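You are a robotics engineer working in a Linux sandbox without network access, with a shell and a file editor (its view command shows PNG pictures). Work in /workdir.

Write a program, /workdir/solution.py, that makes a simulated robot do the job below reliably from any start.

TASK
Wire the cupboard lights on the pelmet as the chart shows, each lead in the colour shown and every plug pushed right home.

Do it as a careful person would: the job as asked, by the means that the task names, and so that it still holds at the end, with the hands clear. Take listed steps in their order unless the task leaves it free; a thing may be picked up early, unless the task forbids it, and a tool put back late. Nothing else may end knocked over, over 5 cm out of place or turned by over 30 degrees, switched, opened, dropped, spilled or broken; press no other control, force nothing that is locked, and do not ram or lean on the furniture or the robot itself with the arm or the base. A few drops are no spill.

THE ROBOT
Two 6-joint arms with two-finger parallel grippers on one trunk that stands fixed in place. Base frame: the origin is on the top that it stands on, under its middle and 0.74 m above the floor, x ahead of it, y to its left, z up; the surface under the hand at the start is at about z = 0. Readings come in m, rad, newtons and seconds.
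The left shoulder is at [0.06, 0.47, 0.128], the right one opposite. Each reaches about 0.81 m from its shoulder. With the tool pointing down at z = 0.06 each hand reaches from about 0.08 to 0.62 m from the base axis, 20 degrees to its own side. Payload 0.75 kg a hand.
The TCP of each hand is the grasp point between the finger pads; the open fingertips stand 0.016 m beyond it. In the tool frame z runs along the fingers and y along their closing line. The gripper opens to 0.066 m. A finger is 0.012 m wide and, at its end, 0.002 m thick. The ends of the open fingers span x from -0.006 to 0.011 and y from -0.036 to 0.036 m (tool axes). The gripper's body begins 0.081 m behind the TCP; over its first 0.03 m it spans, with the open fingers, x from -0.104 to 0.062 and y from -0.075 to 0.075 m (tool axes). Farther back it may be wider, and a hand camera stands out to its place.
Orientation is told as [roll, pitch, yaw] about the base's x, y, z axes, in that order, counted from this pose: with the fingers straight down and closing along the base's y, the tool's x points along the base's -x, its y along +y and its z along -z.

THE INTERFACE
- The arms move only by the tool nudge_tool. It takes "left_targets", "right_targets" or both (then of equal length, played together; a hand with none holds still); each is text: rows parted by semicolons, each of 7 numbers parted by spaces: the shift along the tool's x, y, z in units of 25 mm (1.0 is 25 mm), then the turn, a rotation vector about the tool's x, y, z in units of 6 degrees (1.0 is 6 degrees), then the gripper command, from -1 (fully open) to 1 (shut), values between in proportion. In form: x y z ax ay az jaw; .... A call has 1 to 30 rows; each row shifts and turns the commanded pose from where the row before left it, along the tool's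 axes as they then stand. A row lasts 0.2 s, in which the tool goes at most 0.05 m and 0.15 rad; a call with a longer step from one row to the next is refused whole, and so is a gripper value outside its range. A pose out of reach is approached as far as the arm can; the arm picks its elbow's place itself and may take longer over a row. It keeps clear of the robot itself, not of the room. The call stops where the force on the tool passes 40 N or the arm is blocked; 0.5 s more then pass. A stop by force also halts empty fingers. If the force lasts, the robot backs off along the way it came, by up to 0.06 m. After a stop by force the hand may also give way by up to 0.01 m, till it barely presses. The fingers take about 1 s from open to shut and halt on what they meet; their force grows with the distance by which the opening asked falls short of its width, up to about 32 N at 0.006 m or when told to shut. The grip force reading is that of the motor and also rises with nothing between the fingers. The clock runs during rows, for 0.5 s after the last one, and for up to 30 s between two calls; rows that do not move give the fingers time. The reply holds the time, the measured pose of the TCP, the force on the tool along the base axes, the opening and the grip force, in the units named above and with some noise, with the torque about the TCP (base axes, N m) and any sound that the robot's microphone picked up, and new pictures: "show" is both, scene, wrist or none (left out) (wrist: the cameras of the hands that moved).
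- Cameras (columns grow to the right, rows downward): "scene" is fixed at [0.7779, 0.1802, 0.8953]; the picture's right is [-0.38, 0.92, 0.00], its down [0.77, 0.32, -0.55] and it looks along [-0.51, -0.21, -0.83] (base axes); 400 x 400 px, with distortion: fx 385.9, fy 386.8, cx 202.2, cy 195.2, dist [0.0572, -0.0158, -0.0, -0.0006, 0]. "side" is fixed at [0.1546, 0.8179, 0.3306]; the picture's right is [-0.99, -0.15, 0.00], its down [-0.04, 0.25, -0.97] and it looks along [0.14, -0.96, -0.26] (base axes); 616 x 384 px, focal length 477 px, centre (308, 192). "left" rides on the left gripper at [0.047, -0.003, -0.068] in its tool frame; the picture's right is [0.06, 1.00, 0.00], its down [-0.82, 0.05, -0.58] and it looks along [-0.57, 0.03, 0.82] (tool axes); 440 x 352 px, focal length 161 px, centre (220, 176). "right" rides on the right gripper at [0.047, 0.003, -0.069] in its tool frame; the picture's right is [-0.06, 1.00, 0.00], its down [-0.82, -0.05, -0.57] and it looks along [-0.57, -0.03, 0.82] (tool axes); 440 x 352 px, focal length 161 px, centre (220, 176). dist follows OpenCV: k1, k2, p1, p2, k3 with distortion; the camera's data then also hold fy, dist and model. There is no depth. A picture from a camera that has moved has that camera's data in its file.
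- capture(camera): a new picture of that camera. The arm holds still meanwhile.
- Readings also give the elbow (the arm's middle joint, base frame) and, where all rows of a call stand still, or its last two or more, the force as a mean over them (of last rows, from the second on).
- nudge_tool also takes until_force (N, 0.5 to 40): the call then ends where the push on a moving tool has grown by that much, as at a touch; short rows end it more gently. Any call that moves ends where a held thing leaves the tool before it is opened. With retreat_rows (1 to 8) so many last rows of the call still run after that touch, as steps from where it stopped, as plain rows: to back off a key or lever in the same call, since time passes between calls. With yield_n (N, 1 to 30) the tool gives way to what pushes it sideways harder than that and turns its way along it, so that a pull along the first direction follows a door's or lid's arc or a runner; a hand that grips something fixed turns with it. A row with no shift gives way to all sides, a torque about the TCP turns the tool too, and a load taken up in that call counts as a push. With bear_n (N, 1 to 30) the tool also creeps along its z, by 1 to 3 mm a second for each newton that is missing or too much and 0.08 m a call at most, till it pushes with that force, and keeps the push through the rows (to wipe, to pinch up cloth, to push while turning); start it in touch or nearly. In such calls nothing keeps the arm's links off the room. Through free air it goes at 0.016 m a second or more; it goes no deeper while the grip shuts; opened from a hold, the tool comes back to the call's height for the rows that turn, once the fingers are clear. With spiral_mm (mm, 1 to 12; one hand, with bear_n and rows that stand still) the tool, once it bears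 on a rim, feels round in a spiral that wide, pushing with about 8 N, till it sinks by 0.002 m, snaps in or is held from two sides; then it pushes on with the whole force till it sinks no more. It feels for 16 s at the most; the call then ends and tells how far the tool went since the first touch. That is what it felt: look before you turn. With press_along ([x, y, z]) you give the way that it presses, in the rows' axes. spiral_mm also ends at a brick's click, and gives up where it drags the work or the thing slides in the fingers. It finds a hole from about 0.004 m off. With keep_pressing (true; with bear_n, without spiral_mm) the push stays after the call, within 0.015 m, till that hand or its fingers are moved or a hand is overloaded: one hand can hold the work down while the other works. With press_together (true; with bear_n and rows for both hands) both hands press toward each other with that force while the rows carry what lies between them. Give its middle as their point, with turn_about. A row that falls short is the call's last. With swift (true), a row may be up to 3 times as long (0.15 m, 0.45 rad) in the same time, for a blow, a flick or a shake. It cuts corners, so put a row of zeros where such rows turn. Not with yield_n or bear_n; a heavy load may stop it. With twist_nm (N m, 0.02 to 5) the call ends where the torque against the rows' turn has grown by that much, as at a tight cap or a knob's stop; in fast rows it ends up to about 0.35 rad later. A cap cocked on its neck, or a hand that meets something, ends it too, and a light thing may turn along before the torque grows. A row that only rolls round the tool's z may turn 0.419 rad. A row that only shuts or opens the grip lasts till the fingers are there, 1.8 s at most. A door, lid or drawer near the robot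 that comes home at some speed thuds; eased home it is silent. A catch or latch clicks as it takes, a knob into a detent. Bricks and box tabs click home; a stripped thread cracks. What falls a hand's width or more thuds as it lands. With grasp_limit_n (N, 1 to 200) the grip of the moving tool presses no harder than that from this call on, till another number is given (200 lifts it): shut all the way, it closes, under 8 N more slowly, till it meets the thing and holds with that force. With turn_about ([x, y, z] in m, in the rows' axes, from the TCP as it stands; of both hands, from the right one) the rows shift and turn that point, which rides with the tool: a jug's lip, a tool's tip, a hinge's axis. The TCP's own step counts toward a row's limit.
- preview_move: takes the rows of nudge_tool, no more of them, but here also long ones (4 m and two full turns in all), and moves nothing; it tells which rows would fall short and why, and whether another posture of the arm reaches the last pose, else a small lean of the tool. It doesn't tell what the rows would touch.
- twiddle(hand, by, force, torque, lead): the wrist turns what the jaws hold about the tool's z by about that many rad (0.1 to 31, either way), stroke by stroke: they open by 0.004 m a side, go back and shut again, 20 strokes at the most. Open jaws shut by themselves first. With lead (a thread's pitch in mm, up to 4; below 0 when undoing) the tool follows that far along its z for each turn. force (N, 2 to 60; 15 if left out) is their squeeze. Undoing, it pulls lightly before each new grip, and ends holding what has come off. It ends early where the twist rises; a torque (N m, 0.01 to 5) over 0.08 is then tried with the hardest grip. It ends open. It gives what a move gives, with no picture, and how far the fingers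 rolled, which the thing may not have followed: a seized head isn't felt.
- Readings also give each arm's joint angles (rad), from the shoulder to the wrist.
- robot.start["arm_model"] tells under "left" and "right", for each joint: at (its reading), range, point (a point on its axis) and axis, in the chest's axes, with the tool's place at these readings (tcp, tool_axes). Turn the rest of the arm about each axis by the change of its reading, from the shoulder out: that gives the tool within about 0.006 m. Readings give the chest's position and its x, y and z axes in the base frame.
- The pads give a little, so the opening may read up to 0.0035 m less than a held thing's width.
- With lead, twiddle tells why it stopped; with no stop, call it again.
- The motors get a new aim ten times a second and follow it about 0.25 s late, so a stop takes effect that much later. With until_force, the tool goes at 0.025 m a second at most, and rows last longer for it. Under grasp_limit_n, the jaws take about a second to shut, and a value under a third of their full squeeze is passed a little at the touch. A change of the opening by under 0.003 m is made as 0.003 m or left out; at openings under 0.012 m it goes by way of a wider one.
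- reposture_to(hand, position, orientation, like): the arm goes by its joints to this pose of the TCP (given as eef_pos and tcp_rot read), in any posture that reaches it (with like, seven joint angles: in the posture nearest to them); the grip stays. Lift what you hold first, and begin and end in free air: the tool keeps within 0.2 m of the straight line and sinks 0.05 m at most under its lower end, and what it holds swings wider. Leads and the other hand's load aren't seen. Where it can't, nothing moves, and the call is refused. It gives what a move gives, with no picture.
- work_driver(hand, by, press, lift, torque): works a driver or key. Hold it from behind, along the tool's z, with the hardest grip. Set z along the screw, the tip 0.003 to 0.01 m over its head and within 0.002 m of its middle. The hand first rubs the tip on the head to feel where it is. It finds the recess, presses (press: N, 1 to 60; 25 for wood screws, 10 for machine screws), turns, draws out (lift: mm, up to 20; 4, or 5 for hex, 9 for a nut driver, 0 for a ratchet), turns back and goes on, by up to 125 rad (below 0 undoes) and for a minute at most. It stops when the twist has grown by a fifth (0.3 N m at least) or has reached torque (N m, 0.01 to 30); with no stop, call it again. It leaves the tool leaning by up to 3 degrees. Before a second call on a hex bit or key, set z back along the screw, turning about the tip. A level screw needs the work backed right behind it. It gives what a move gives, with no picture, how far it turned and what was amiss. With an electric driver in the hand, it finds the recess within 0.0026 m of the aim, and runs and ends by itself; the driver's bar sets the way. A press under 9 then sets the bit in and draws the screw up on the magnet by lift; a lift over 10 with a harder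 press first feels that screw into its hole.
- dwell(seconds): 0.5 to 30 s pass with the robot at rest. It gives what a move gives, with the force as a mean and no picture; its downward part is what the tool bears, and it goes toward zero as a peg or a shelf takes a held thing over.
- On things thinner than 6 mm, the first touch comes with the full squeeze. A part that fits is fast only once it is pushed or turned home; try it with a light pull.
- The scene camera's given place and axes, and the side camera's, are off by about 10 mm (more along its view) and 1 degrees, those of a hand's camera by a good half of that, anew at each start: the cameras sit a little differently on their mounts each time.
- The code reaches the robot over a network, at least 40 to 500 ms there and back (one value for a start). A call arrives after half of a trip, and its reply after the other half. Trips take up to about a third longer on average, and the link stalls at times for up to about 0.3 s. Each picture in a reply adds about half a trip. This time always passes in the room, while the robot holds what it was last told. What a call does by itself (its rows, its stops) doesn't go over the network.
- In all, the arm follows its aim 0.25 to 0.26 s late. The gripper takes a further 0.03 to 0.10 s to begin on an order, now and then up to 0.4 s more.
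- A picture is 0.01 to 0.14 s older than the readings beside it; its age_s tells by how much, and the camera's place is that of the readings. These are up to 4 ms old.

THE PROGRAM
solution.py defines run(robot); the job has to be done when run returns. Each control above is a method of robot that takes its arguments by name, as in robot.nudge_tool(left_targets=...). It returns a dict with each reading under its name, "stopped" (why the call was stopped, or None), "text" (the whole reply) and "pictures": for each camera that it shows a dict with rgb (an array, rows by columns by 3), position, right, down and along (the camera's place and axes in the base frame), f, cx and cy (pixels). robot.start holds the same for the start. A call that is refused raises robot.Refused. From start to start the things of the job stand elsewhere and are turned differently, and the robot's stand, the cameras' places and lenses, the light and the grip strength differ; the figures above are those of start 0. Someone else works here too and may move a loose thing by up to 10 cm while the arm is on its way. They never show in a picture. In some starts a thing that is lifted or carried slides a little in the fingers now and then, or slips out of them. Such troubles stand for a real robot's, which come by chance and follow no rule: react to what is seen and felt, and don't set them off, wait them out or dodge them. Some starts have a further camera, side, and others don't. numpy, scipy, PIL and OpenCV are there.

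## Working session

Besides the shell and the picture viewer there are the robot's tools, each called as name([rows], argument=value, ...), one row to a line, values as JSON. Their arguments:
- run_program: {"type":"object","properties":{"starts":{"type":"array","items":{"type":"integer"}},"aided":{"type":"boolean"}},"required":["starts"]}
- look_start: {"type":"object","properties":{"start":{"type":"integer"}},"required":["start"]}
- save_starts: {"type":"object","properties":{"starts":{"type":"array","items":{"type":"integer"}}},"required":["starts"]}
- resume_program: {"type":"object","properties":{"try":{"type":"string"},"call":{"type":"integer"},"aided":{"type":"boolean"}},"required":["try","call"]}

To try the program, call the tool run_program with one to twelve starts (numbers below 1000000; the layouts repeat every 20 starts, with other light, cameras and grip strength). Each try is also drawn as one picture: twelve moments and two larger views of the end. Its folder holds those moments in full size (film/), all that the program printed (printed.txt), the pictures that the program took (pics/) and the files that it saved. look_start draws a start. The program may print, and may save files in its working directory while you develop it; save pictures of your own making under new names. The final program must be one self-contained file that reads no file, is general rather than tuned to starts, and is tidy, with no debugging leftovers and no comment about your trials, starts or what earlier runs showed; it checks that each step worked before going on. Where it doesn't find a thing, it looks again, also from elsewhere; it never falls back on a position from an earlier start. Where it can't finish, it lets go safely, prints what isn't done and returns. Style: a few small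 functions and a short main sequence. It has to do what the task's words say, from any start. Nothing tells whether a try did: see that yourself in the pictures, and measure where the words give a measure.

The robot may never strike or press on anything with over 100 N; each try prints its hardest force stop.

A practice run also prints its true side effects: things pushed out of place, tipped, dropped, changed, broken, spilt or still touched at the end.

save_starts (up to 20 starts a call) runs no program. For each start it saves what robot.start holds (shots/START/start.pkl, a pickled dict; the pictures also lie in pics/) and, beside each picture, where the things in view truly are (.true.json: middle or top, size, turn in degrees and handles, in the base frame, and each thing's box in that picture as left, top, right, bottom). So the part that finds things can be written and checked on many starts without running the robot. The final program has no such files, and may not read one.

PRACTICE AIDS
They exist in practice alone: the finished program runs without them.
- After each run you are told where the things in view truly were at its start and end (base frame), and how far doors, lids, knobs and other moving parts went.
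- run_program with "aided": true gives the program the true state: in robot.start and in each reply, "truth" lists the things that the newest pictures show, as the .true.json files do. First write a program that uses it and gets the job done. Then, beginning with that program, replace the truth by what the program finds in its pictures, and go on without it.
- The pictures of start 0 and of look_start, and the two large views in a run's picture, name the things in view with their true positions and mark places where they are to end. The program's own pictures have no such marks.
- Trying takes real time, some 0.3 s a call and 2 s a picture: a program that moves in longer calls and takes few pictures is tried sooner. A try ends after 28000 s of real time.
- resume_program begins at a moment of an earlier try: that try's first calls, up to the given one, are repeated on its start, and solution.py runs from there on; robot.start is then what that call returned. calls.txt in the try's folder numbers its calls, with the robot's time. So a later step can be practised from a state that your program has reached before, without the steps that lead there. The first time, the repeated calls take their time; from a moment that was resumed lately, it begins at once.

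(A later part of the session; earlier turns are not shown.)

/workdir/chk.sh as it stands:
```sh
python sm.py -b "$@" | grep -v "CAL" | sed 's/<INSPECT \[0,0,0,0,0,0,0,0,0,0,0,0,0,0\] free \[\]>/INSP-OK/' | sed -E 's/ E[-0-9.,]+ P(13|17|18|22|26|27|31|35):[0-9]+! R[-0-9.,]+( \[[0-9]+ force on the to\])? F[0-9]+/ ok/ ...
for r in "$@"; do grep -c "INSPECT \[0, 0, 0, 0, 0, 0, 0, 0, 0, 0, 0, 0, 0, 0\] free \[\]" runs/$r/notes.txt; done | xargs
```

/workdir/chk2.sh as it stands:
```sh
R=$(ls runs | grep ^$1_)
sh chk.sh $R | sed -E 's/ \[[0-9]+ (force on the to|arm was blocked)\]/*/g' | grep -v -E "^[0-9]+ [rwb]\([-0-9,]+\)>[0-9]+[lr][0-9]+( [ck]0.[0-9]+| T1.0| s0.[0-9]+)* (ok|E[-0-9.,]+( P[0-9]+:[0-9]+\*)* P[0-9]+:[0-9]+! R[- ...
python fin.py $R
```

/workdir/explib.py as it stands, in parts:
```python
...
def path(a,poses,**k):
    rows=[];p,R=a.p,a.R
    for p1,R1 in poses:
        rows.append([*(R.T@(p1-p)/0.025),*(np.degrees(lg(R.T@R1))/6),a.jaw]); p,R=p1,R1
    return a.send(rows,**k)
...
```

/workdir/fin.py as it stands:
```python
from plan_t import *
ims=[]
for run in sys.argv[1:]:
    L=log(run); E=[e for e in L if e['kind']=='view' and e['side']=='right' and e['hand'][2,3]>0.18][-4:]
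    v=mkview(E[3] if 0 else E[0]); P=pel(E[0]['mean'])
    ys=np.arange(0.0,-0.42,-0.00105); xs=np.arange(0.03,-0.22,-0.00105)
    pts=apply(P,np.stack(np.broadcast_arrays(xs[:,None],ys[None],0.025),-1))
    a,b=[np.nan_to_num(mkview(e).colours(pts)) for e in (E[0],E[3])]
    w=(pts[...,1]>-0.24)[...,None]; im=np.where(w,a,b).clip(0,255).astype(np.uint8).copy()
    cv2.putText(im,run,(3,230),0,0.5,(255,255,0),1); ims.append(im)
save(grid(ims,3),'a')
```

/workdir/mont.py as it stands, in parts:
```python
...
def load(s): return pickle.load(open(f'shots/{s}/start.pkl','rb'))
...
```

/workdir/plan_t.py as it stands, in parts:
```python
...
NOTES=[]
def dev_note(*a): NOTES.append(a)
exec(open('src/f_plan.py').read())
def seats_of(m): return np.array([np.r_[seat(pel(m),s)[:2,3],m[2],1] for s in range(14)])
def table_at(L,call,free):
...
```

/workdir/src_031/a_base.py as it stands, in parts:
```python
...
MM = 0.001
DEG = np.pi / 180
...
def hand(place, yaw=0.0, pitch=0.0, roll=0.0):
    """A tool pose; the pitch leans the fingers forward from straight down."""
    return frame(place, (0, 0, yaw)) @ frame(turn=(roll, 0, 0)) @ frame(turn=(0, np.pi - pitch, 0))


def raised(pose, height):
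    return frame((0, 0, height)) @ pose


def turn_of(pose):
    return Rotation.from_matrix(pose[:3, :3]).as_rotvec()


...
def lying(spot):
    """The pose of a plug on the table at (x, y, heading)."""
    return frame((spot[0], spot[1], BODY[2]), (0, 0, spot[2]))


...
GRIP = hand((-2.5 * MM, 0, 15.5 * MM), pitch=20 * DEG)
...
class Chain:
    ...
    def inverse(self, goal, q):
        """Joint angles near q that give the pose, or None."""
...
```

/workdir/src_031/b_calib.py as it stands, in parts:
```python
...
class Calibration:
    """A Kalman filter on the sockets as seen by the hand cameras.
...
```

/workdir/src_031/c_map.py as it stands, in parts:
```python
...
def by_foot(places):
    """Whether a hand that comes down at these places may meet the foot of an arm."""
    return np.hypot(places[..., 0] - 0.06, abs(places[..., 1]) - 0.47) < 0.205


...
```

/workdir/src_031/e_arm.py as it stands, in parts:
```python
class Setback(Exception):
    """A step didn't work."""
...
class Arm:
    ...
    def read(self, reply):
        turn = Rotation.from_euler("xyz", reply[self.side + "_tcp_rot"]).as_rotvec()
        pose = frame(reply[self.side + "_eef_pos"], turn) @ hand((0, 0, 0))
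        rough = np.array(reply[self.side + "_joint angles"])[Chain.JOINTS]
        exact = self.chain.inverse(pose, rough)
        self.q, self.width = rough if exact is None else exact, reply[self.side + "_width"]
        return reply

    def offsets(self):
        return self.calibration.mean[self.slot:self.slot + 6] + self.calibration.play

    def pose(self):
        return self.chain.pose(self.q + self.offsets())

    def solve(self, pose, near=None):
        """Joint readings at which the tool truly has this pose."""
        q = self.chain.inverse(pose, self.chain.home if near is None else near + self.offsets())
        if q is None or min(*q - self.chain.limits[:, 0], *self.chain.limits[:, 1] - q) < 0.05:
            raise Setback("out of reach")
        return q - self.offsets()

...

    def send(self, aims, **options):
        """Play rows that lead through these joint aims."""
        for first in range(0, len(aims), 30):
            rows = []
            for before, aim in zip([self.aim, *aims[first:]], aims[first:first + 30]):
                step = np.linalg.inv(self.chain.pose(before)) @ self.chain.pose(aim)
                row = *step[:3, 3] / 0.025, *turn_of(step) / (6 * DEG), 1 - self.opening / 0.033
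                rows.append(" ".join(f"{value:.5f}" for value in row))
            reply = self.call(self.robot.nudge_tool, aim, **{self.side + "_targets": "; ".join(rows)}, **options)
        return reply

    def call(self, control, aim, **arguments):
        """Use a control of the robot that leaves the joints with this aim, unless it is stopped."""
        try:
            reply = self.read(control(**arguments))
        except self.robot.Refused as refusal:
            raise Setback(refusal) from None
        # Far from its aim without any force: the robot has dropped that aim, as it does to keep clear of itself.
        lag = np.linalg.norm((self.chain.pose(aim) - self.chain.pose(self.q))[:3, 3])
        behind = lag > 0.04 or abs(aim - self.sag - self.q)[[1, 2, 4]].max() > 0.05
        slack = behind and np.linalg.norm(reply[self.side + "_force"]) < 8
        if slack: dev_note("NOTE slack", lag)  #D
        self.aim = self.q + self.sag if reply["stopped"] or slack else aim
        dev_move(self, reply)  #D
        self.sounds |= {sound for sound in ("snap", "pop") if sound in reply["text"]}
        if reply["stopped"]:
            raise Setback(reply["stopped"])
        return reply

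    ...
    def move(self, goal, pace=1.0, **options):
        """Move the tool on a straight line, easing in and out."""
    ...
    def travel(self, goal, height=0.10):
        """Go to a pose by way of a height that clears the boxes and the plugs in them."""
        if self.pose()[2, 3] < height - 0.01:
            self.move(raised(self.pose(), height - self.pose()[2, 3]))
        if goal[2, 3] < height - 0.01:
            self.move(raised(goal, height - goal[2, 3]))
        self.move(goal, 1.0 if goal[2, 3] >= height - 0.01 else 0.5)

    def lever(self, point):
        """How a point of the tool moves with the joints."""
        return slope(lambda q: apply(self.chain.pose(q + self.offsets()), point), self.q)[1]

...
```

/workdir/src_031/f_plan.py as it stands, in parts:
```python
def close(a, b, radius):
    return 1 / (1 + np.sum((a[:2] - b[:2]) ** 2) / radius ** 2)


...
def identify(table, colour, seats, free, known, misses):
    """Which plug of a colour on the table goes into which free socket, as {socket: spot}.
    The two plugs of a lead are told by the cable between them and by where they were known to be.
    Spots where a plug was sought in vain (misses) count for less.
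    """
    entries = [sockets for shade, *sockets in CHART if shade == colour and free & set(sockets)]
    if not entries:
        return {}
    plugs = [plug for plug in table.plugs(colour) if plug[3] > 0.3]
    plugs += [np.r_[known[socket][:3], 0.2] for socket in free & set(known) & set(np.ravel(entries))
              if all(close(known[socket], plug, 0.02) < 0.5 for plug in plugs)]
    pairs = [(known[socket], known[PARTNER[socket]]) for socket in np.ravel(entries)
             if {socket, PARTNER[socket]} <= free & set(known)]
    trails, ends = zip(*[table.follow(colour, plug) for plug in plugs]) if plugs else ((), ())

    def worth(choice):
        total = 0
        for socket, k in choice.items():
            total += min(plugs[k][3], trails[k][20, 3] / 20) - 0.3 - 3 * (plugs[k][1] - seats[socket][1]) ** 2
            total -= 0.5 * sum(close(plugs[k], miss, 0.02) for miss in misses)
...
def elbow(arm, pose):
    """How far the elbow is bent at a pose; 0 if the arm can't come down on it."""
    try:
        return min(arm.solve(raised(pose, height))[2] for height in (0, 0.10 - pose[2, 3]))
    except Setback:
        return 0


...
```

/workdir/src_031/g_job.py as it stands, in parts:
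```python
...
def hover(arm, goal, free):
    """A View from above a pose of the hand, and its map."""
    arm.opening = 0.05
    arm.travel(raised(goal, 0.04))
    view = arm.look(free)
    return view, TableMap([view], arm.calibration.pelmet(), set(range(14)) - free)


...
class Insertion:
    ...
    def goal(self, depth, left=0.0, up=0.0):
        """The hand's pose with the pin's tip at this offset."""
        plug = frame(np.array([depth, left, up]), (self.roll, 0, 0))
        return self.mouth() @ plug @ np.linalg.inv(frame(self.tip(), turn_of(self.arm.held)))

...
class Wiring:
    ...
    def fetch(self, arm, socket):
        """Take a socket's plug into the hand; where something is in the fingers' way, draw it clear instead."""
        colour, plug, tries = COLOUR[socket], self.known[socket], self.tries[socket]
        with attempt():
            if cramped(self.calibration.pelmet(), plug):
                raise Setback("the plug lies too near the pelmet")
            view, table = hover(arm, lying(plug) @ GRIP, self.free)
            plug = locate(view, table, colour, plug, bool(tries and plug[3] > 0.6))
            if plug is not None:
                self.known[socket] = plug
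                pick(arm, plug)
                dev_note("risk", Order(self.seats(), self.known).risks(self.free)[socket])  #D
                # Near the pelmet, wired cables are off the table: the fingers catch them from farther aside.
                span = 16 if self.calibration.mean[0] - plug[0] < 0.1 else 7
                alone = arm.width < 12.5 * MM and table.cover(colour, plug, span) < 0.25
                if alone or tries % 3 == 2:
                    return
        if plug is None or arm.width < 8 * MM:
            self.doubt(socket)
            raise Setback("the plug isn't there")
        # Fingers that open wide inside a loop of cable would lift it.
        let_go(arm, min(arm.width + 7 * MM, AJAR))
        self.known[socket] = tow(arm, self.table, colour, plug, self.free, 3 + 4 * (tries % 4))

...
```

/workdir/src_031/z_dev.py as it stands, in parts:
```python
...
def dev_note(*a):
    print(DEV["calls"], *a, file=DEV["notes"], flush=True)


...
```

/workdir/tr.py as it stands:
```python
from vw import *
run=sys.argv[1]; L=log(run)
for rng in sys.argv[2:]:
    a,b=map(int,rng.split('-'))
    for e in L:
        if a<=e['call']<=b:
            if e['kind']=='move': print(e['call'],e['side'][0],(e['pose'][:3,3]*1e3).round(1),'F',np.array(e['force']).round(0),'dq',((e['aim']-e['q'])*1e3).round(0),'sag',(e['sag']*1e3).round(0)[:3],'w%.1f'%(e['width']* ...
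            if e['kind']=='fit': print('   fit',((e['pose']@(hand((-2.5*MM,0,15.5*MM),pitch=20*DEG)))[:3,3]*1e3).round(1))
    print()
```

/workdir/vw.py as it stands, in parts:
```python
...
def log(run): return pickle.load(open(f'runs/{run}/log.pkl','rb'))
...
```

```bash
cd /workdir && python - <<'E'
p='src/e_arm.py'; s=open(p).read()
old=s[s.index("    def send(self, aims, **options):"):s.index("        # Far from its aim without any force")]
new='''    def targets(self, aims):
        """The argument with the rows that lead through these joint aims."""
        rows = []
        for before, aim in zip([self.aim, *aims], aims):
            step = np.linalg.inv(self.chain.pose(before)) @ self.chain.pose(aim)
            row = *step[:3, 3] / 0.025, *turn_of(step) / (6 * DEG), 1 - self.opening / 0.033
            rows.append(" ".join(f"{value:.5f}" for value in row))
        return {self.side + "_targets": "; ".join(rows)}

    def send(self, aims, **options):
        for first in range(0, len(aims), 30):
            part = aims[first:first + 30]
            reply = self.call(self.robot.nudge_tool, part[-1], **self.targets(part), **options)
        return reply

    def use(self, control, **arguments):
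        try:
            return control(**arguments)
        except self.robot.Refused as refusal:
            raise Setback(refusal) from None

    def check(self, goal):
        """Make sure that the hand can come down on a pose without meeting the robot itself."""
        aims = [self.solve(raised(goal, height)) for height in (0.08, 0)]
        dev_note("preview", self.use(self.robot.preview_move, **self.targets(aims))["text"][:150]) if by_foot(goal[:2, 3]) else 0  #D
        if "the robot's body" in self.use(self.robot.preview_move, **self.targets(aims))["text"]:
            raise Setback("the hand would meet the robot's body")

    def call(self, control, aim, **arguments):
        """Use a control of the robot that leaves the joints with this aim, unless it is stopped."""
        reply = self.read(self.use(control, **arguments))
'''
s=s.replace(old,new); open(p,'w').write(s)
p='src/g_job.py'; s=open(p).read()
s=s.replace('''    arm.opening = 0.05
    arm.travel(raised(goal, 0.04))
''','''    arm.opening = 0.05
    arm.check(goal)
    arm.travel(raised(goal, 0.04))
''')
open(p,'w').write(s)
E
cat src/z_dev.py | head -70; python build.py && python -c "import solution"
```

```text
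import pickle, time, traceback
np.set_printoptions(suppress=True, precision=3, linewidth=250, legacy="1.25")
ADVERSE, DROP = 0, 0
DEV = dict(notes=open("notes.txt", "w"), log=[], calls=0, t=0.0, truth=None)


def dev_note(*a):
    print(DEV["calls"], *a, file=DEV["notes"], flush=True)


def dev_view(arm, view, found):
    DEV["log"].append(dict(kind="view", call=DEV["calls"], side=arm.side, q=arm.q, pose=view.pose, hand=view.hand, opening=view.opening, found=found, rgb=view.rgb.astype(np.uint8), f=view.focal, centre=view.centre, mean=arm.calibration.mean, play=arm.calibration.play, truth=DEV["truth"]))


def dev_shot(arm, q, picture):
    DEV["log"].append(dict(kind="shot", call=DEV["calls"], side=arm.side, q=q, mount=arm.mount, picture={k: picture[k] for k in ("rgb", "f", "cx", "cy")}, mean=arm.calibration.mean, cov=arm.calibration.cov))


def dev_drop(arm):
    if np.random.rand() < DROP:
        dev_note("NOTE test release")
        arm.grip(AJAR)
        arm.move(raised(arm.pose(), 0.03))
        arm.grip(0)


def dev_move(arm, reply):
    DEV["log"].append(dict(kind="move", call=DEV["calls"], side=arm.side, q=arm.q, aim=arm.aim, sag=arm.sag.copy(), friction=arm.friction.copy(), force=reply[arm.side + "_force"], width=arm.width, t=reply["time_s"], pose=arm.pose()))
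    extra = [l for l in reply["text"].split("\n") if not l.startswith(("left", "right", "chest", "time", "stops so far"))]
    if extra or reply["stopped"]:
        dev_note("   >>", reply["stopped"], extra)


def dev_truth(pose):
    T = [t for t in DEV["truth"] or [] if "plug" in t["name"]]
    if T:
        t = min(T, key=lambda t: np.linalg.norm(t["centre"] - pose[:3, 3]))
        return t["name"], t["centre"], t["yaw"], t["tilt"]


def dev_fit(view, pose, prior, strength, spread):
    tag = "table" if spread[0] > 2.8 * MM else "hand"
    d = np.linalg.inv(prior) @ pose
    DEV["log"].append(dict(kind="fit", call=DEV["calls"], tag=tag, pose=pose, prior=prior, strength=strength))
    dev_note("fit", tag, "%.2f" % strength, (d[:3, 3] / MM).round(1), (turn_of(d) / DEG).round(1), "at", pose[:3, 3], dev_truth(pose) or "")


def dev_look(arm):
    if DEV["truth"] is not None:
        arm.send([arm.aim], show="wrist")
        dev_note("truth", dev_truth(arm.pose()))


def dev_map(table):
    im = table.rgb.clip(0, 255).astype(np.uint8).transpose(1, 0, 2)[::-1, ::-1, ::-1]
    cv2.imwrite("map%03d.jpg" % DEV["calls"], im)


class DevRobot:
    def __init__(self, robot):
        self.robot, self.start, self.Refused = robot, robot.start, robot.Refused

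    def __getattr__(self, name):
        def call(**k):
            reply = getattr(self.robot, name)(**k)
            DEV["calls"] += 1
            DEV["t"] = reply.get("time_s", DEV["t"])
            if reply.get("pictures"):
1178 lines
```

run_program(starts=[279,299,319,232,221,248])

```text
start 279: the program ran to its end; ended at 1456 s after 804 calls; force stops 11, the hardest at 41 N; side effects: none; picture: runs/032_start279/film.png
truly, at the start (base frame, m): red lead middle [0.114, 0.221, 0.004]; red plug middle [0.214, 0.287, 0.007], turned -70.0 degrees; red plug middle [0.232, 0.234, 0.007], turned -70.0 degrees; blue lead middle [0.194, 0.21, 0.003]; blue plug middle [0.304, 0.262, 0.007], turned -78.0 degrees; blue plug middle [0.316, 0.207, 0.007], turned -78.0 degrees; red lead middle [0.167, 0.122, 0.003]; red plug middle [0.287, 0.155, 0.007], turned -83.0 degrees; red plug middle [0.278, 0.099, 0.007], turned -84.0 degrees; white lead middle [0.158, 0.047, 0.003]; white plug middle [0.273, 0.036, 0.007], turned -111.0 degrees; white plug middle [0.266, -0.017, 0.007], turned -111.0 degrees; white lead middle [0.117, -0.126, 0.003]; white plug middle [0.23, -0.081, 0.007], turned -81.0 degrees; white plug middle [0.238, -0.136, 0.007], turned -81.0 degrees; blue lead middle [0.099, -0.241, 0.004]
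truly, at the end (base frame, m): red lead middle [0.238, 0.281, 0.017]; red plug middle [0.351, 0.314, 0.034], turned -90.0 degrees; red plug middle [0.352, 0.248, 0.034], turned -90.0 degrees; blue lead middle [0.238, 0.118, 0.016]; blue plug middle [0.354, 0.146, 0.034], turned -90.0 degrees; blue plug middle [0.354, 0.083, 0.034], turned -90.0 degrees; red lead middle [0.248, 0.103, 0.015]; red plug middle [0.351, 0.212, 0.034], turned -90.0 degrees; red plug middle [0.352, -0.004, 0.034], turned -90.0 degrees; white lead middle [0.238, 0.007, 0.016]; white plug middle [0.354, 0.047, 0.034], turned -90.0 degrees; white plug middle [0.354, -0.04, 0.034], turned -90.0 degrees; white lead middle [0.238, -0.123, 0.016]; white plug middle [0.354, -0.076, 0.034], turned -90.0 degrees; white plug middle [0.354, -0.163, 0.034], turned -90.0 degrees; blue lead middle [0.238, -0.234, 0.015]
calls 804 robot s 1456 real s 3081

start 299: the program ran to its end; ended at 1477 s after 812 calls; force stops 13, the hardest at 40 N; side effects: none; picture: runs/032_start299/film.png
truly, at the start (base frame, m): red lead middle [0.114, 0.221, 0.004]; red plug middle [0.214, 0.287, 0.007], turned -70.0 degrees; red plug middle [0.232, 0.234, 0.007], turned -70.0 degrees; blue lead middle [0.194, 0.21, 0.003]; blue plug middle [0.304, 0.261, 0.007], turned -78.0 degrees; blue plug middle [0.316, 0.207, 0.007], turned -78.0 degrees; red lead middle [0.167, 0.122, 0.003]; red plug middle [0.287, 0.155, 0.007], turned -83.0 degrees; red plug middle [0.278, 0.099, 0.007], turned -84.0 degrees; white lead middle [0.158, 0.047, 0.003]; white plug middle [0.273, 0.036, 0.007], turned -111.0 degrees; white plug middle [0.266, -0.017, 0.007], turned -111.0 degrees; white lead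 middle [0.117, -0.126, 0.003]; white plug middle [0.23, -0.081, 0.007], turned -81.0 degrees; white plug middle [0.238, -0.136, 0.007], turned -81.0 degrees; blue lead middle [0.099, -0.241, 0.004]
truly, at the end (base frame, m): red lead middle [0.24, 0.276, 0.017]; red plug middle [0.352, 0.314, 0.034], turned -90.0 degrees; red plug middle [0.352, 0.248, 0.034], turned -89.0 degrees; blue lead middle [0.238, 0.12, 0.015]; blue plug middle [0.354, 0.146, 0.034], turned -91.0 degrees; blue plug middle [0.354, 0.083, 0.034], turned -90.0 degrees; red lead middle [0.248, 0.106, 0.015]; red plug middle [0.352, 0.212, 0.034], turned -90.0 degrees; red plug middle [0.352, -0.004, 0.034], turned -90.0 degrees; white lead middle [0.238, 0.006, 0.016]; white plug middle [0.354, 0.047, 0.034], turned -90.0 degrees; white plug middle [0.354, -0.04, 0.034], turned -90.0 degrees; white lead middle [0.238, -0.123, 0.016]; white plug middle [0.354, -0.076, 0.034], turned -90.0 degrees; white plug middle [0.354, -0.163, 0.034], turned -90.0 degrees; blue lead middle [0.246, -0.244, 0.018]
calls 812 robot s 1476 real s 2959

start 319: the program ran to its end; ended at 1359 s after 725 calls; force stops 14, the hardest at 43 N; side effects: none; picture: runs/032_start319/film.png
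truly, at the start (base frame, m): red lead middle [0.114, 0.221, 0.004]; red plug middle [0.214, 0.287, 0.007], turned -70.0 degrees; red plug middle [0.232, 0.234, 0.007], turned -70.0 degrees; blue lead middle [0.194, 0.21, 0.003]; blue plug middle [0.304, 0.262, 0.007], turned -78.0 degrees; blue plug middle [0.316, 0.207, 0.007], turned -78.0 degrees; red lead middle [0.167, 0.122, 0.003]; red plug middle [0.287, 0.155, 0.007], turned -83.0 degrees; red plug middle [0.278, 0.099, 0.007], turned -84.0 degrees; white lead middle [0.158, 0.047, 0.003]; white plug middle [0.273, 0.036, 0.007], turned -111.0 degrees; white plug middle [0.266, -0.017, 0.007], turned -111.0 degrees; white lead middle [0.117, -0.126, 0.003]; white plug middle [0.23, -0.081, 0.007], turned -81.0 degrees; white plug middle [0.238, -0.136, 0.007], turned -81.0 degrees; blue lead middle [0.099, -0.241, 0.004]
truly, at the end (base frame, m): red lead middle [0.239, 0.278, 0.017]; red plug middle [0.351, 0.314, 0.034], turned -90.0 degrees; red plug middle [0.352, 0.248, 0.034], turned -90.0 degrees; blue lead middle [0.238, 0.119, 0.015]; blue plug middle [0.354, 0.146, 0.034], turned -90.0 degrees; blue plug middle [0.354, 0.083, 0.034], turned -90.0 degrees; red lead middle [0.248, 0.104, 0.016]; red plug middle [0.352, 0.212, 0.034], turned -90.0 degrees; red plug middle [0.352, -0.004, 0.034], turned -90.0 degrees; white lead middle [0.238, 0.007, 0.016]; white plug middle [0.354, 0.047, 0.034], turned -90.0 degrees; white plug middle [0.354, -0.04, 0.034], turned -90.0 degrees; white lead middle [0.238, -0.123, 0.016]; white plug middle [0.354, -0.076, 0.034], turned -90.0 degrees; white plug middle [0.354, -0.163, 0.034], turned -90.0 degrees; blue lead middle [0.237, -0.231, 0.015]
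calls 725 robot s 1359 real s 2858

start 232: the program ran to its end; ended at 1311 s after 626 calls; force stops 10, the hardest at 40 N; side effects: none; picture: runs/032_start232/film.png
truly, at the start (base frame, m): red lead middle [0.11, 0.301, 0.004]; red plug middle [0.197, 0.369, 0.007], turned -76.0 degrees; red plug middle [0.241, 0.308, 0.007], turned -72.0 degrees; blue lead middle [0.162, 0.251, 0.003]; blue plug middle [0.29, 0.241, 0.007], turned -110.0 degrees; blue plug middle [0.254, 0.175, 0.007], turned -107.0 degrees; red lead middle [0.24, 0.185, 0.003]; red plug middle [0.358, 0.184, 0.007], turned -106.0 degrees; red plug middle [0.346, 0.129, 0.007], turned -104.0 degrees; white lead middle [0.232, 0.038, 0.003]; white plug middle [0.353, 0.031, 0.007], turned -106.0 degrees; white plug middle [0.338, -0.022, 0.007], turned -106.0 degrees; white lead middle [0.214, -0.103, 0.003]; white plug middle [0.333, -0.081, 0.007], turned -93.0 degrees; white plug middle [0.331, -0.137, 0.007], turned -93.0 degrees; blue lead middle [0.213, -0.229, 0.003]
truly, at the end (base frame, m): red lead middle [0.292, 0.271, 0.017]; red plug middle [0.402, 0.314, 0.034], turned -90.0 degrees; red plug middle [0.402, 0.248, 0.034], turned -90.0 degrees; blue lead middle [0.288, 0.105, 0.016]; blue plug middle [0.404, 0.146, 0.034], turned -90.0 degrees; blue plug middle [0.404, 0.083, 0.034], turned -90.0 degrees; red lead middle [0.298, 0.104, 0.017]; red plug middle [0.402, 0.212, 0.034], turned -90.0 degrees; red plug middle [0.402, -0.004, 0.034], turned -90.0 degrees; white lead middle [0.288, 0.008, 0.016]; white plug middle [0.404, 0.047, 0.034], turned -90.0 degrees; white plug middle [0.404, -0.04, 0.034], turned -90.0 degrees; white lead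 middle [0.288, -0.124, 0.016]; white plug middle [0.404, -0.076, 0.034], turned -90.0 degrees; white plug middle [0.404, -0.163, 0.034], turned -90.0 degrees; blue lead middle [0.288, -0.227, 0.015]
calls 626 robot s 1311 real s 2521

start 221: the program ran to its end; ended at 1487 s after 699 calls; force stops 6, the hardest at 42 N; side effects: none; picture: runs/032_start221/film.png
truly, at the start (base frame, m): red lead middle [0.181, 0.303, 0.003]; red plug middle [0.273, 0.379, 0.007], turned -64.0 degrees; red plug middle [0.297, 0.329, 0.007], turned -64.0 degrees; blue lead middle [0.096, 0.204, 0.004]; blue plug middle [0.206, 0.254, 0.007], turned -79.0 degrees; blue plug middle [0.217, 0.198, 0.007], turned -79.0 degrees; red lead middle [0.167, 0.165, 0.003]; red plug middle [0.284, 0.141, 0.007], turned -115.0 degrees; red plug middle [0.26, 0.09, 0.007], turned -115.0 degrees; white lead middle [0.161, -0.035, 0.003]; white plug middle [0.274, 0.009, 0.007], turned -82.0 degrees; white plug middle [0.282, -0.046, 0.007], turned -82.0 degrees; white lead middle [0.176, -0.159, 0.003]; white plug middle [0.288, -0.109, 0.007], turned -79.0 degrees; white plug middle [0.297, -0.165, 0.007], turned -80.0 degrees; blue lead middle [0.103, -0.23, 0.003]
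truly, at the end (base frame, m): red lead middle [0.237, 0.277, 0.016]; red plug middle [0.351, 0.314, 0.034], turned -90.0 degrees; red plug middle [0.352, 0.248, 0.034], turned -90.0 degrees; blue lead middle [0.239, 0.128, 0.016]; blue plug middle [0.354, 0.146, 0.034], turned -90.0 degrees; blue plug middle [0.354, 0.083, 0.034], turned -90.0 degrees; red lead middle [0.248, 0.103, 0.017]; red plug middle [0.352, 0.212, 0.034], turned -90.0 degrees; red plug middle [0.352, -0.004, 0.034], turned -90.0 degrees; white lead middle [0.238, 0.007, 0.016]; white plug middle [0.354, 0.047, 0.034], turned -90.0 degrees; white plug middle [0.354, -0.04, 0.034], turned -90.0 degrees; white lead middle [0.238, -0.116, 0.016]; white plug middle [0.354, -0.076, 0.034], turned -90.0 degrees; white plug middle [0.354, -0.163, 0.034], turned -90.0 degrees; blue lead middle [0.238, -0.225, 0.015]
calls 699 robot s 1487 real s 2736

start 248: the program ran to its end; ended at 1383 s after 663 calls; force stops 7, the hardest at 40 N; side effects: none; picture: runs/032_start248/film.png
truly, at the start (base frame, m): red lead middle [0.193, 0.296, 0.003]; red plug middle [0.311, 0.313, 0.007], turned -96.0 degrees; red plug middle [0.306, 0.257, 0.007], turned -96.0 degrees; blue lead middle [0.162, 0.095, 0.003]; blue plug middle [0.278, 0.121, 0.007], turned -90.0 degrees; blue plug middle [0.282, 0.063, 0.007], turned -90.0 degrees; red lead middle [0.238, 0.043, 0.003]; red plug middle [0.343, 0.087, 0.007], turned -88.0 degrees; red plug middle [0.362, 0.032, 0.007], turned -82.0 degrees; white lead middle [0.233, -0.058, 0.003]; white plug middle [0.359, -0.048, 0.007], turned -93.0 degrees; white plug middle [0.339, -0.101, 0.007], turned -97.0 degrees; white lead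 middle [0.237, -0.145, 0.003]; white plug middle [0.353, -0.151, 0.007], turned -107.0 degrees; white plug middle [0.346, -0.207, 0.007], turned -110.0 degrees; blue lead middle [0.205, -0.268, 0.003]
truly, at the end (base frame, m): red lead middle [0.287, 0.228, 0.016]; red plug middle [0.402, 0.264, 0.034], turned -90.0 degrees; red plug middle [0.402, 0.198, 0.034], turned -90.0 degrees; blue lead middle [0.288, 0.074, 0.016]; blue plug middle [0.404, 0.096, 0.034], turned -90.0 degrees; blue plug middle [0.404, 0.033, 0.034], turned -90.0 degrees; red lead middle [0.298, 0.055, 0.018]; red plug middle [0.402, 0.162, 0.034], turned -90.0 degrees; red plug middle [0.402, -0.054, 0.034], turned -90.0 degrees; white lead middle [0.288, -0.043, 0.015]; white plug middle [0.404, -0.003, 0.034], turned -90.0 degrees; white plug middle [0.404, -0.09, 0.034], turned -90.0 degrees; white lead middle [0.288, -0.166, 0.015]; white plug middle [0.404, -0.126, 0.034], turned -90.0 degrees; white plug middle [0.404, -0.213, 0.034], turned -90.0 degrees; blue lead middle [0.288, -0.276, 0.015]
calls 663 robot s 1383 real s 2662
```

```bash
cd /workdir && cp -r src src_032 && sh chk2.sh 032 | cut -c1-260; grep -h preview runs/032_*/notes.txt | cut -c1-150 | sed -E 's/^[0-9]+ //' | sort | uniq -c | sort -rn | head -20
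```

```text
== 032_start221
375 w(251,-380,-60)>13r0 T0.9 s0.46 c0.42 <391 tow 233,-347,232,-336,18> w1.9
450 b(212,234,12)>4l0 L1,-3,5 L-0,2,4 L1,2,4 [460 fingers' way] <468 tow 183,228,182,190,22> w1.9
524 b(223,170,24)>4l0 c0.42 k1.51 <540 tow 173,149,154,125,15> w1.9
== 032_start232
528 r(206,381,78)>0l0 [530 the hand would ] <537 tow 192,312,154,288,15> w2.5
== 032_start248
411 w(242,-289,-12)>9r0 c0.38 <427 tow 195,-277,194,-254,16> w1.8
524 b(378,-275,6)>12r0 L1,1,6 L0,1,6 L1,1,6 [534 fingers' way] <542 tow 336,-282,335,-310,17> w1.6
== 032_start279
375 r(274,182,6)>1l0 c0.54 k0.85 <393 tow 172,199,131,186,15> w1.6
414 r(181,159,-54)>1l0 s0.41 k1.04 ok
520 w(209,-302,-30)>9r0 c0.44 <538 tow 145,-266,136,-229,15> w1.6
559 w(175,-369,-18)>13r0 [561 the hand would ] [564 the cable can't]
576 w(174,-369,-18)>13r0 [578 the hand would ] [581 the cable can't]
593 w(145,-235,0)>9r0 c0.34 k1.04 <609 tow 97,-235,130,-202,15> w2.1
630 w(175,-369,-18)>13r0 [632 the hand would ] [635 the cable can't]
682 w(181,-364,-78)>13r0 [684 the hand would ] <691 tow 166,-282,130,-276,19> w2.3
714 w(135,-282,-48)>13r0 T0.9 E2.1,-0,-0 P13:2 E0.5,1,-1 P7:1 E0.7,0,-3 P7:1 ok INSP-OK
== 032_start299
277 w(241,-140,-180)>10r0 c0.38 [291 out of reach] [294 out of reach] [294 out of reach] [294 out of reach] [294 out of reach]
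295 b(334,81,0)>12l99 T0.7 s0.23 w8.8 [305 wrong thing] <313 tow 288,90,288,114,15> w0.0 [317 wrong thing]
330 b(335,83,0)>12l99 T0.8 s0.24 w8.6 [338 wrong thing] <346 tow 289,90,289,113,15> w0.0 [350 wrong thing]
363 b(334,151,-6)>11l99 T0.7 s0.23 w8.1 [371 wrong thing] <379 tow 283,149,281,129,15> w0.0 [384 wrong thing]
397 b(333,150,0)>11l99 T0.6 s0.24 w1.8 [405 wrong thing] [405 isn't there]
418 w(241,-144,0)>10r0 L-0,1,3 ok
532 r(278,176,-6)>1l0 c0.58 w13.2 k0.77 <549 tow 168,195,130,186,15> w1.3
640 w(181,-362,-78)>13r0 [642 the hand would ] <649 tow 164,-289,130,-276,15> w2.2
== 032_start319
375 r(275,176,-6)>1l0 c0.54 k0.79 <392 tow 166,199,130,184,15> w1.3
520 w(211,-297,-24)>9r0 c0.52 <536 tow 146,-263,136,-229,15> w2.1
557 w(175,-369,-18)>13r0 [559 the hand would ] [562 the cable can't]
574 w(175,-369,-18)>13r0 [576 the hand would ] [579 the cable can't]
591 w(169,-230,6)>9r0 k1.06 ok
627 w(181,-362,-78)>13r0 [629 the hand would ] <636 tow 168,-293,130,-276,15> w2.2
1 1 1 1 1 1
      6 preview every row is in reach
      5 preview right hand would fall short: row 2 (row 2: the arm would meet the robot's body; short by 0.082 m and 0.017 rad; no clear posture reaches t
      1 preview right hand would fall short: row 2 (row 2: the arm would meet the robot's body; short by 0.046 m and 0.0 rad; no clear posture reaches the
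      1 preview right hand would fall short: row 2 (row 2: the arm would meet the robot's body; short by 0.045 m and 0.0 rad; no clear posture reaches the
      1 preview right hand would fall short: row 2 (row 2: the arm would meet the robot's body; short by 0.044 m and 0.0 rad; no clear posture reaches the
      1 preview left hand would fall short: row 2 (row 2: the arm would meet the robot's body; short by 0.021 m and 0.0 rad; no clear posture reaches the 
```

View /workdir/v/a.png

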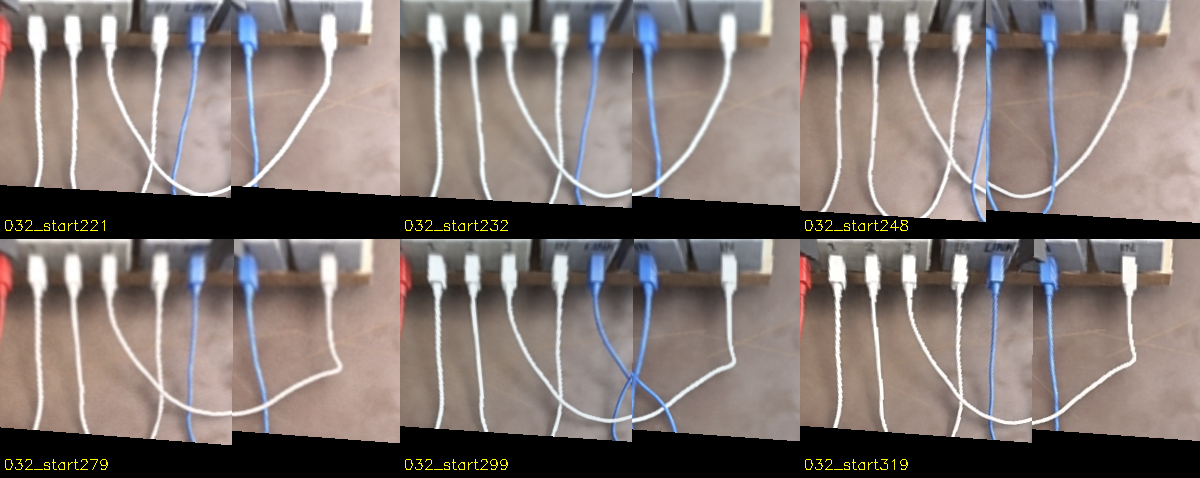

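```bash
cd /workdir && grep -E "^(277|28[0-9]|29[0-5]) |^STEP white \[ 0.241" runs/032_start299/notes.txt | cut -c1-260; python tr.py 032_start299 286-296 | cut -c1-120; python - <<'E'
import pickle,numpy as np,cv2
s=pickle.load(open('/workdir/shots/0/start.pkl','rb')); print(np.round(s['arm_model']['right']['range'],2).tolist(), s['arm_model']['right']['at'])
L=pickle.load(open('/workdir/runs/032_start299/log.pkl','rb'))
for e in L:
    if e['kind']=='move' and 278<=e['call']<=296: print(e['call'],e['q'].round(2))
a=cv2.imread('/workdir/runs/032_start299/map277.jpg'); b=cv2.imread('/workdir/runs/032_start299/map295.jpg')
v=[e for e in L if e['kind']=='view' and 277<e['call']<290][0]['rgb'][:,:,::-1]
A=cv2.resize(a[120:400,480:900],None,fx=1.5,fy=1.5); V=cv2.resize(np.ascontiguousarray(v[::-1,::-1]),(525,420))
top=np.hstack([A,V]); B=np.zeros((300,top.shape[1],3),np.uint8); B[:,:b.shape[1]]=b[100:400]
cv2.imwrite('/workdir/v/a.png',np.vstack([top,B]))
E
```

```text
277    >> None ['head pan, tilt: [-0.087, 1.112]']
277 red 238,230:0.87/0.74 212,288:0.76/0.94 322,223:0.37/0.96 [(3.61, {0: 1, 1: 0}), (3.59, {0: 0, 1: 1})]
277 blue 176,-265:0.81/0.96 245,-215:0.70/0.96 334,81:0.38/0.97 136,-290:0.35/0.95 334,151:0.34/0.97 [(3.76, {11: 1, 12: 0}), (3.74, {11: 0, 12: 1})]
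277 white 162,-302:1.12/0.93 175,-369:1.11/0.99 234,-85:0.89/0.99 241,-140:0.31/0.25 [(3.78, {8: 2, 10: 3, 9: 0, 13: 1}), (3.75, {8: 3, 10: 2, 9: 0, 13: 1})]
277 plan 0.15
277 
STEP white [ 0.241 -0.14  -3.142  0.313] 10 right 0.0
280    >> None ['head pan, tilt: [-0.087, 1.112]']
281    >> None ['head pan, tilt: [-0.087, 1.112]']
282    >> None ['head pan, tilt: [-0.087, 1.112]']
282 fit table 1.29 [-4.4  0.4 -0. ] [-0.1 -0.4  3.2] at [ 0.236 -0.136  0.006] 
282 hover 0.8606521487236023 0.38054502
283    >> None ['head pan, tilt: [-0.087, 1.112]']
284    >> None ['head pan, tilt: [-0.087, 1.112]']
284    err [2.536 0.393 1.77 ]
285    >> None ['head pan, tilt: [-0.087, 1.112]']
285    err [0.102 0.944 0.554]
286    >> None ['head pan, tilt: [-0.087, 1.112]']
286 width 0.0119
286 risk 4.471504208419342e-09
287    >> None ['head pan, tilt: [-0.087, 1.112]']
288    >> None ['head pan, tilt: [-0.087, 1.112]']
289    >> None ['head pan, tilt: [-0.087, 1.112]']
291    >> None ['head pan, tilt: [-0.087, 1.112]']
291 SETBACK out of reach
292    >> None ['head pan, tilt: [-0.087, 1.112]']
293    >> None ['head pan, tilt: [-0.087, 1.112]']
294    >> None ['head pan, tilt: [-0.087, 1.112]']
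294 SETBACK out of reach
294 SETBACK out of reach
294 SETBACK out of reach
294 SETBACK out of reach
295    >> None ['head pan, tilt: [-0.087, 1.112]']
295 red 238,230:0.87/0.74 212,288:0.76/0.94 322,223:0.37/0.96 [(3.68, {0: 1, 1: 0}), (3.66, {0: 0, 1: 1})]
295 blue 334,81:0.38/0.97 334,151:0.34/0.97 245,-215:0.20/0.89 176,-265:0.20/0.30 [(1.3, {11: 1, 12: 0}), (1.28, {11: 0, 12: 1})]
295 white 232,-86:0.91/1.00 278,-169:0.52/0.80 244,-142:0.48/0.97 274,-131:0.33/0.46 216,-91:0.32/0.44 162,-302:0.20/0.30 175,-369:0.20/0.30 [(4.66, {8: 0, 10: 2, 9: 5, 13: 6}), (4.63, {8: 2, 10: 0, 9: 5, 13: 6})]
295 plan 2.57
295 
STEP white [ 0.241 -0.144  0.     0.641] 10 right 0.0
286 r [ 238.8 -134.6   21.2] F [-3. -5.  1.] dq [  3.  -7. -10.  -1.   2.   3.] sag [  2. -12.  -8.] w11.9
287 r [ 238.9 -134.5   21.2] F [-2. -2.  0.] dq [  2. -11.  -9.   1.   3.   2.] sag [  2. -12.  -8.] w11.9
288 r [ 238.9 -134.4   21.2] F [-1. -1. -1.] dq [  2. -11.  -9.   1.   3.   2.] sag [  2. -12.  -8.] w18.7
289 r [ 252.6 -132.    55.5] F [ 1.  1. -4.] dq [  0. -31. -15.  -3.   6.   5.] sag [  2. -12.  -8.] w18.7
291 r [ 253.5 -131.3  100.1] F [ 0.  1. -4.] dq [  0. -30.  -9.  -1.   3.  -0.] sag [  2. -15.  -8.] w49.7
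292 r [ 253.6 -130.9  100.2] F [ 2.  3. -1.] dq [  2. -17.  -4.   1.  -0.   1.] sag [  2. -17.  -5.] w49.7
293 r [ 253.6 -131.   100.3] F [ 0. -1. -2.] dq [  3. -17.  -4.   1.  -0.   1.] sag [  2. -17.  -5.] w26.8
294 r [ 267.5 -128.6  136.8] F [-5. -5. -2.] dq [  0.  -6. -13.  -4.   4.   6.] sag [  2. -17.  -5.] w26.8
295 r [ 242.8 -355.7  209.4] F [2. 3. 2.] dq [ -6. -13.   2.  -0.  -8.  -3.] sag [  3. -17.  -6.] w26.8

[[-3.05, 3.05], [-1.82, 1.22], [0.0, 0.0], [0.03, 3.11], [-3.05, 3.05], [-1.83, 2.2], [-3.05, 3.05]] [0.88785, 0.1885, 0.0, 1.29678, 0.00262, 1.66888, 0.88209]
279 [ 0.78  0.02  1.95  0.38  1.27 -1.84]
280 [ 0.9   0.27  1.68  0.3   1.43 -2.33]
281 [ 0.9   0.32  1.75  0.31  1.32 -2.36]
282 [ 0.9   0.32  1.75  0.31  1.32 -2.36]
283 [ 0.93  0.38  1.75  0.29  1.28 -2.46]
284 [ 0.93  0.41  1.74  0.29  1.27 -2.46]
285 [ 0.93  0.42  1.74  0.29  1.27 -2.46]
286 [ 0.93  0.43  1.74  0.29  1.28 -2.46]
287 [ 0.93  0.43  1.74  0.29  1.27 -2.46]
288 [ 0.93  0.43  1.74  0.29  1.27 -2.46]
289 [ 0.91  0.4   1.65  0.28  1.4  -2.45]
291 [ 0.91  0.34  1.58  0.27  1.52 -2.41]
292 [ 0.91  0.34  1.58  0.27  1.52 -2.41]
293 [ 0.91  0.34  1.58  0.27  1.52 -2.41]
294 [ 0.89  0.34  1.45  0.27  1.65 -2.41]
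295 [ 0.75 -0.65  2.23 -0.2   1.36  0.76]
```

View /workdir/v/a.png

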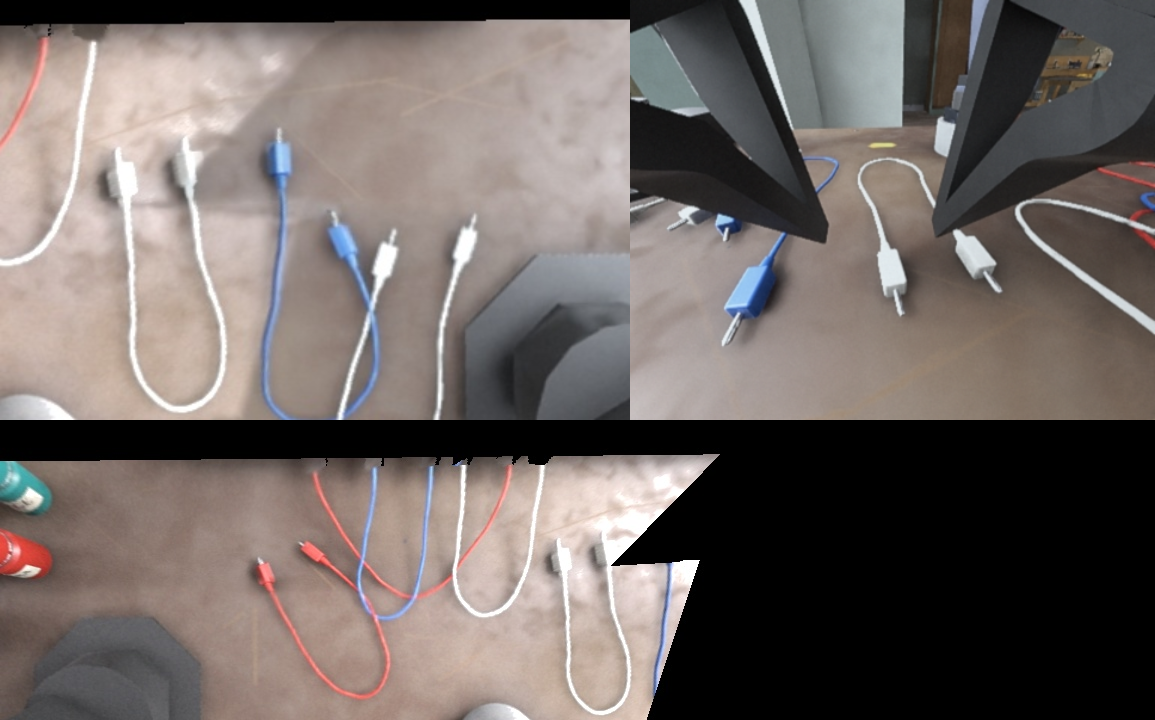

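```bash
cd /workdir && python - <<'E'
p='src/e_arm.py'; s=open(p).read()
old=s[s.index("        if goal[2, 3] < height - 0.01:\n            self.move(raised(goal"):s.index("    def lever(self, point):")]
new='''        low = goal[2, 3] < height - 0.01
        above = raised(goal, low * (height - goal[2, 3]))
        way = self.solve(above) - self.q
        if abs(way[5]) > 2:
            # The shortest turn might lead into the wrist's stop.
            self.move(self.chain.pose(self.q + way / 2 + self.offsets()))
        self.move(above)
        if low:
            self.move(goal, 0.5)

'''
s=s.replace(old,new); open(p,'w').write(s)
p='src/f_plan.py'; s=open(p).read()
s=s.replace('''              if all(close(known[socket], plug, 0.02) < 0.5 for plug in plugs)]
''','''              if all(close(known[socket], plug, 0.02) < 0.5 or np.cos(known[socket][2] - plug[2]) < 0
                     for plug in plugs)]
''')
open(p,'w').write(s)
p='src/g_job.py'; s=open(p).read()
s=s.replace("if plug is None or arm.width < 8 * MM:","if plug is None or arm.width < 10.5 * MM:")
open(p,'w').write(s)
E
diff -r src_032 src; cat > trav_t.py <<'E'
from plan_t import *
exec(open('src/e_arm.py').read())
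class R: start=pickle.load(open('shots/0/start.pkl','rb'))
class A(Arm):
    def follow(self,path,**o):
        self.low=min(self.low,min(self.chain.pose(q+self.offsets())[2,3] for q in path)); self.q=self.aim=path[-1]; self.n+=1
rng=np.random.default_rng(0)
for side in('left','right'):
    a=A(R,side); o=a.outward; bad=0; mids=0; low=1
    for t in range(12):
        a.calibration.mean[3:]=np.r_[Calibration.ARM_SPREAD,Calibration.ARM_SPREAD]*rng.normal(size=24)*1.5
        for shift in (0,-0.03,0.02,-0.05,-0.1):
            a.q=a.aim=a.chain.inverse(hand((0.25,0.38*o,0.22)),a.chain.home)
            for x,y,*an in ((0.33,0.16,0,45,0),(0.35,0.30,-30,40,0),(0.35,0.20,0,20,-20),(0.33,0.16,-40,20,0),(0.33,0.10,30,25,0),(0.36,0.06,0,20,-25)):
                g=hand((x+shift,y*o,0.12),*np.multiply(an,DEG)*[o,1,o]); q0=a.q; a.low=1;a.n=0
                try: a.move(g); ok=a.q
                except Setback: ok=None
                a.q=q0; a.n=0
                try: a.travel(g); ok2=a.q
                except Setback: ok2=None
                mids+=a.n>1
                if (ok is None)!=(ok2 is None) or ok is not None and abs(ok-ok2).max()>1e-3: bad+=1
    print(side,'front shots differing',bad,'with midpoint',mids)
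    a.calibration.mean[3:]=0; n=f=0
    for x in (0.15,0.25,0.35):
        for y in (0,0.15,0.3):
            for h in range(-180,180,20):
                g=raised(lying((x,y*o,h*DEG))@GRIP,0.08)
                if elbow(a,lying((x,y*o,h*DEG))@GRIP)<0.3: continue
                for k in (0,1):
                    ends=[hand((0.25,0.38*o,0.21),pitch=17*DEG),g] if k else [g,hand((0.27,0.12*o,0.21),pitch=17*DEG)]
                    a.q=a.solve(ends[0]); a.low=1; n+=1
                    try: a.travel(ends[1]); low=min(low,a.low)
                    except Setback: f+=1; print('fail',side,x,y,h,k)
    print(side,n,'travels',f,'failed; lowest',round(low,3))
L=log('032_start299'); free={0,1,8,9,10,11,12,13}
T,m=table_at(L,277,free); T0,_=table_at(L,42,set(range(14))); seats=seats_of(m)
known=identify(T0,'white',seats,set(range(14)),{},[]); print({k:v.round(2) for k,v in identify(T,'white',seats,free,known,[]).items()}); print(NOTES[-1])
E
python trav_t.py
```

```text
diff -r src_032/e_arm.py src/e_arm.py
143,145c143,151
<         if goal[2, 3] < height - 0.01:
<             self.move(raised(goal, height - goal[2, 3]))
<         self.move(goal, 1.0 if goal[2, 3] >= height - 0.01 else 0.5)
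---
>         low = goal[2, 3] < height - 0.01
>         above = raised(goal, low * (height - goal[2, 3]))
>         way = self.solve(above) - self.q
>         if abs(way[5]) > 2:
>             # The shortest turn might lead into the wrist's stop.
>             self.move(self.chain.pose(self.q + way / 2 + self.offsets()))
>         self.move(above)
>         if low:
>             self.move(goal, 0.5)
diff -r src_032/f_plan.py src/f_plan.py
24c24,25
<               if all(close(known[socket], plug, 0.02) < 0.5 for plug in plugs)]
---
>               if all(close(known[socket], plug, 0.02) < 0.5 or np.cos(known[socket][2] - plug[2]) < 0
>                      for plug in plugs)]
diff -r src_032/g_job.py src/g_job.py
312c312
<         if plug is None or arm.width < 8 * MM:
---
>         if plug is None or arm.width < 10.5 * MM:
left front shots differing 0 with midpoint 0Traceback (most recent call last):
  File "<string>", line 102, in elbow
  File "<string>", line 102, in <genexpr>
  File "<string>", line 54, in solve
Setback: out of reach

During handling of the above exception, another exception occurred:

Traceback (most recent call last):
  File "/workdir/trav_t.py", line 29, in <module>
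    if elbow(a,lying((x,y*o,h*DEG))@GRIP)<0.3: continue
       ~~~~~^^^^^^^^^^^^^^^^^^^^^^^^^^^^^
  File "<string>", line 103, in elbow
NameError: name 'Setback' is not defined
```

```bash
cd /workdir && sed -i "s#^exec(open('src/e_arm.py').read())#exec(open('src/e_arm.py').read()); exec(open('src/f_plan.py').read())#" trav_t.py && python trav_t.py 2>&1 | tail -30 | cut -c1-300
```

```text
left front shots differing 0 with midpoint 0
left 264 travels 0 failed; lowest 0.102
right front shots differing 0 with midpoint 0
right 264 travels 0 failed; lowest 0.102
{8: array([ 0.23, -0.08,  0.1 ,  0.89]), 10: array([ 0.24, -0.14,  0.1 ,  0.2 ]), 9: array([ 0.16, -0.3 , -0.31,  1.12]), 13: array([ 0.18, -0.37, -0.31,  1.11])}
('white', '162,-302:1.12/0.93 175,-369:1.11/0.99 234,-85:0.89/0.99 241,-140:0.31/0.25 239,-136:0.20/0.97', [(5.04, {8: 2, 10: 4, 9: 0, 13: 1}), (5.01, {8: 4, 10: 2, 9: 0, 13: 1})])
```

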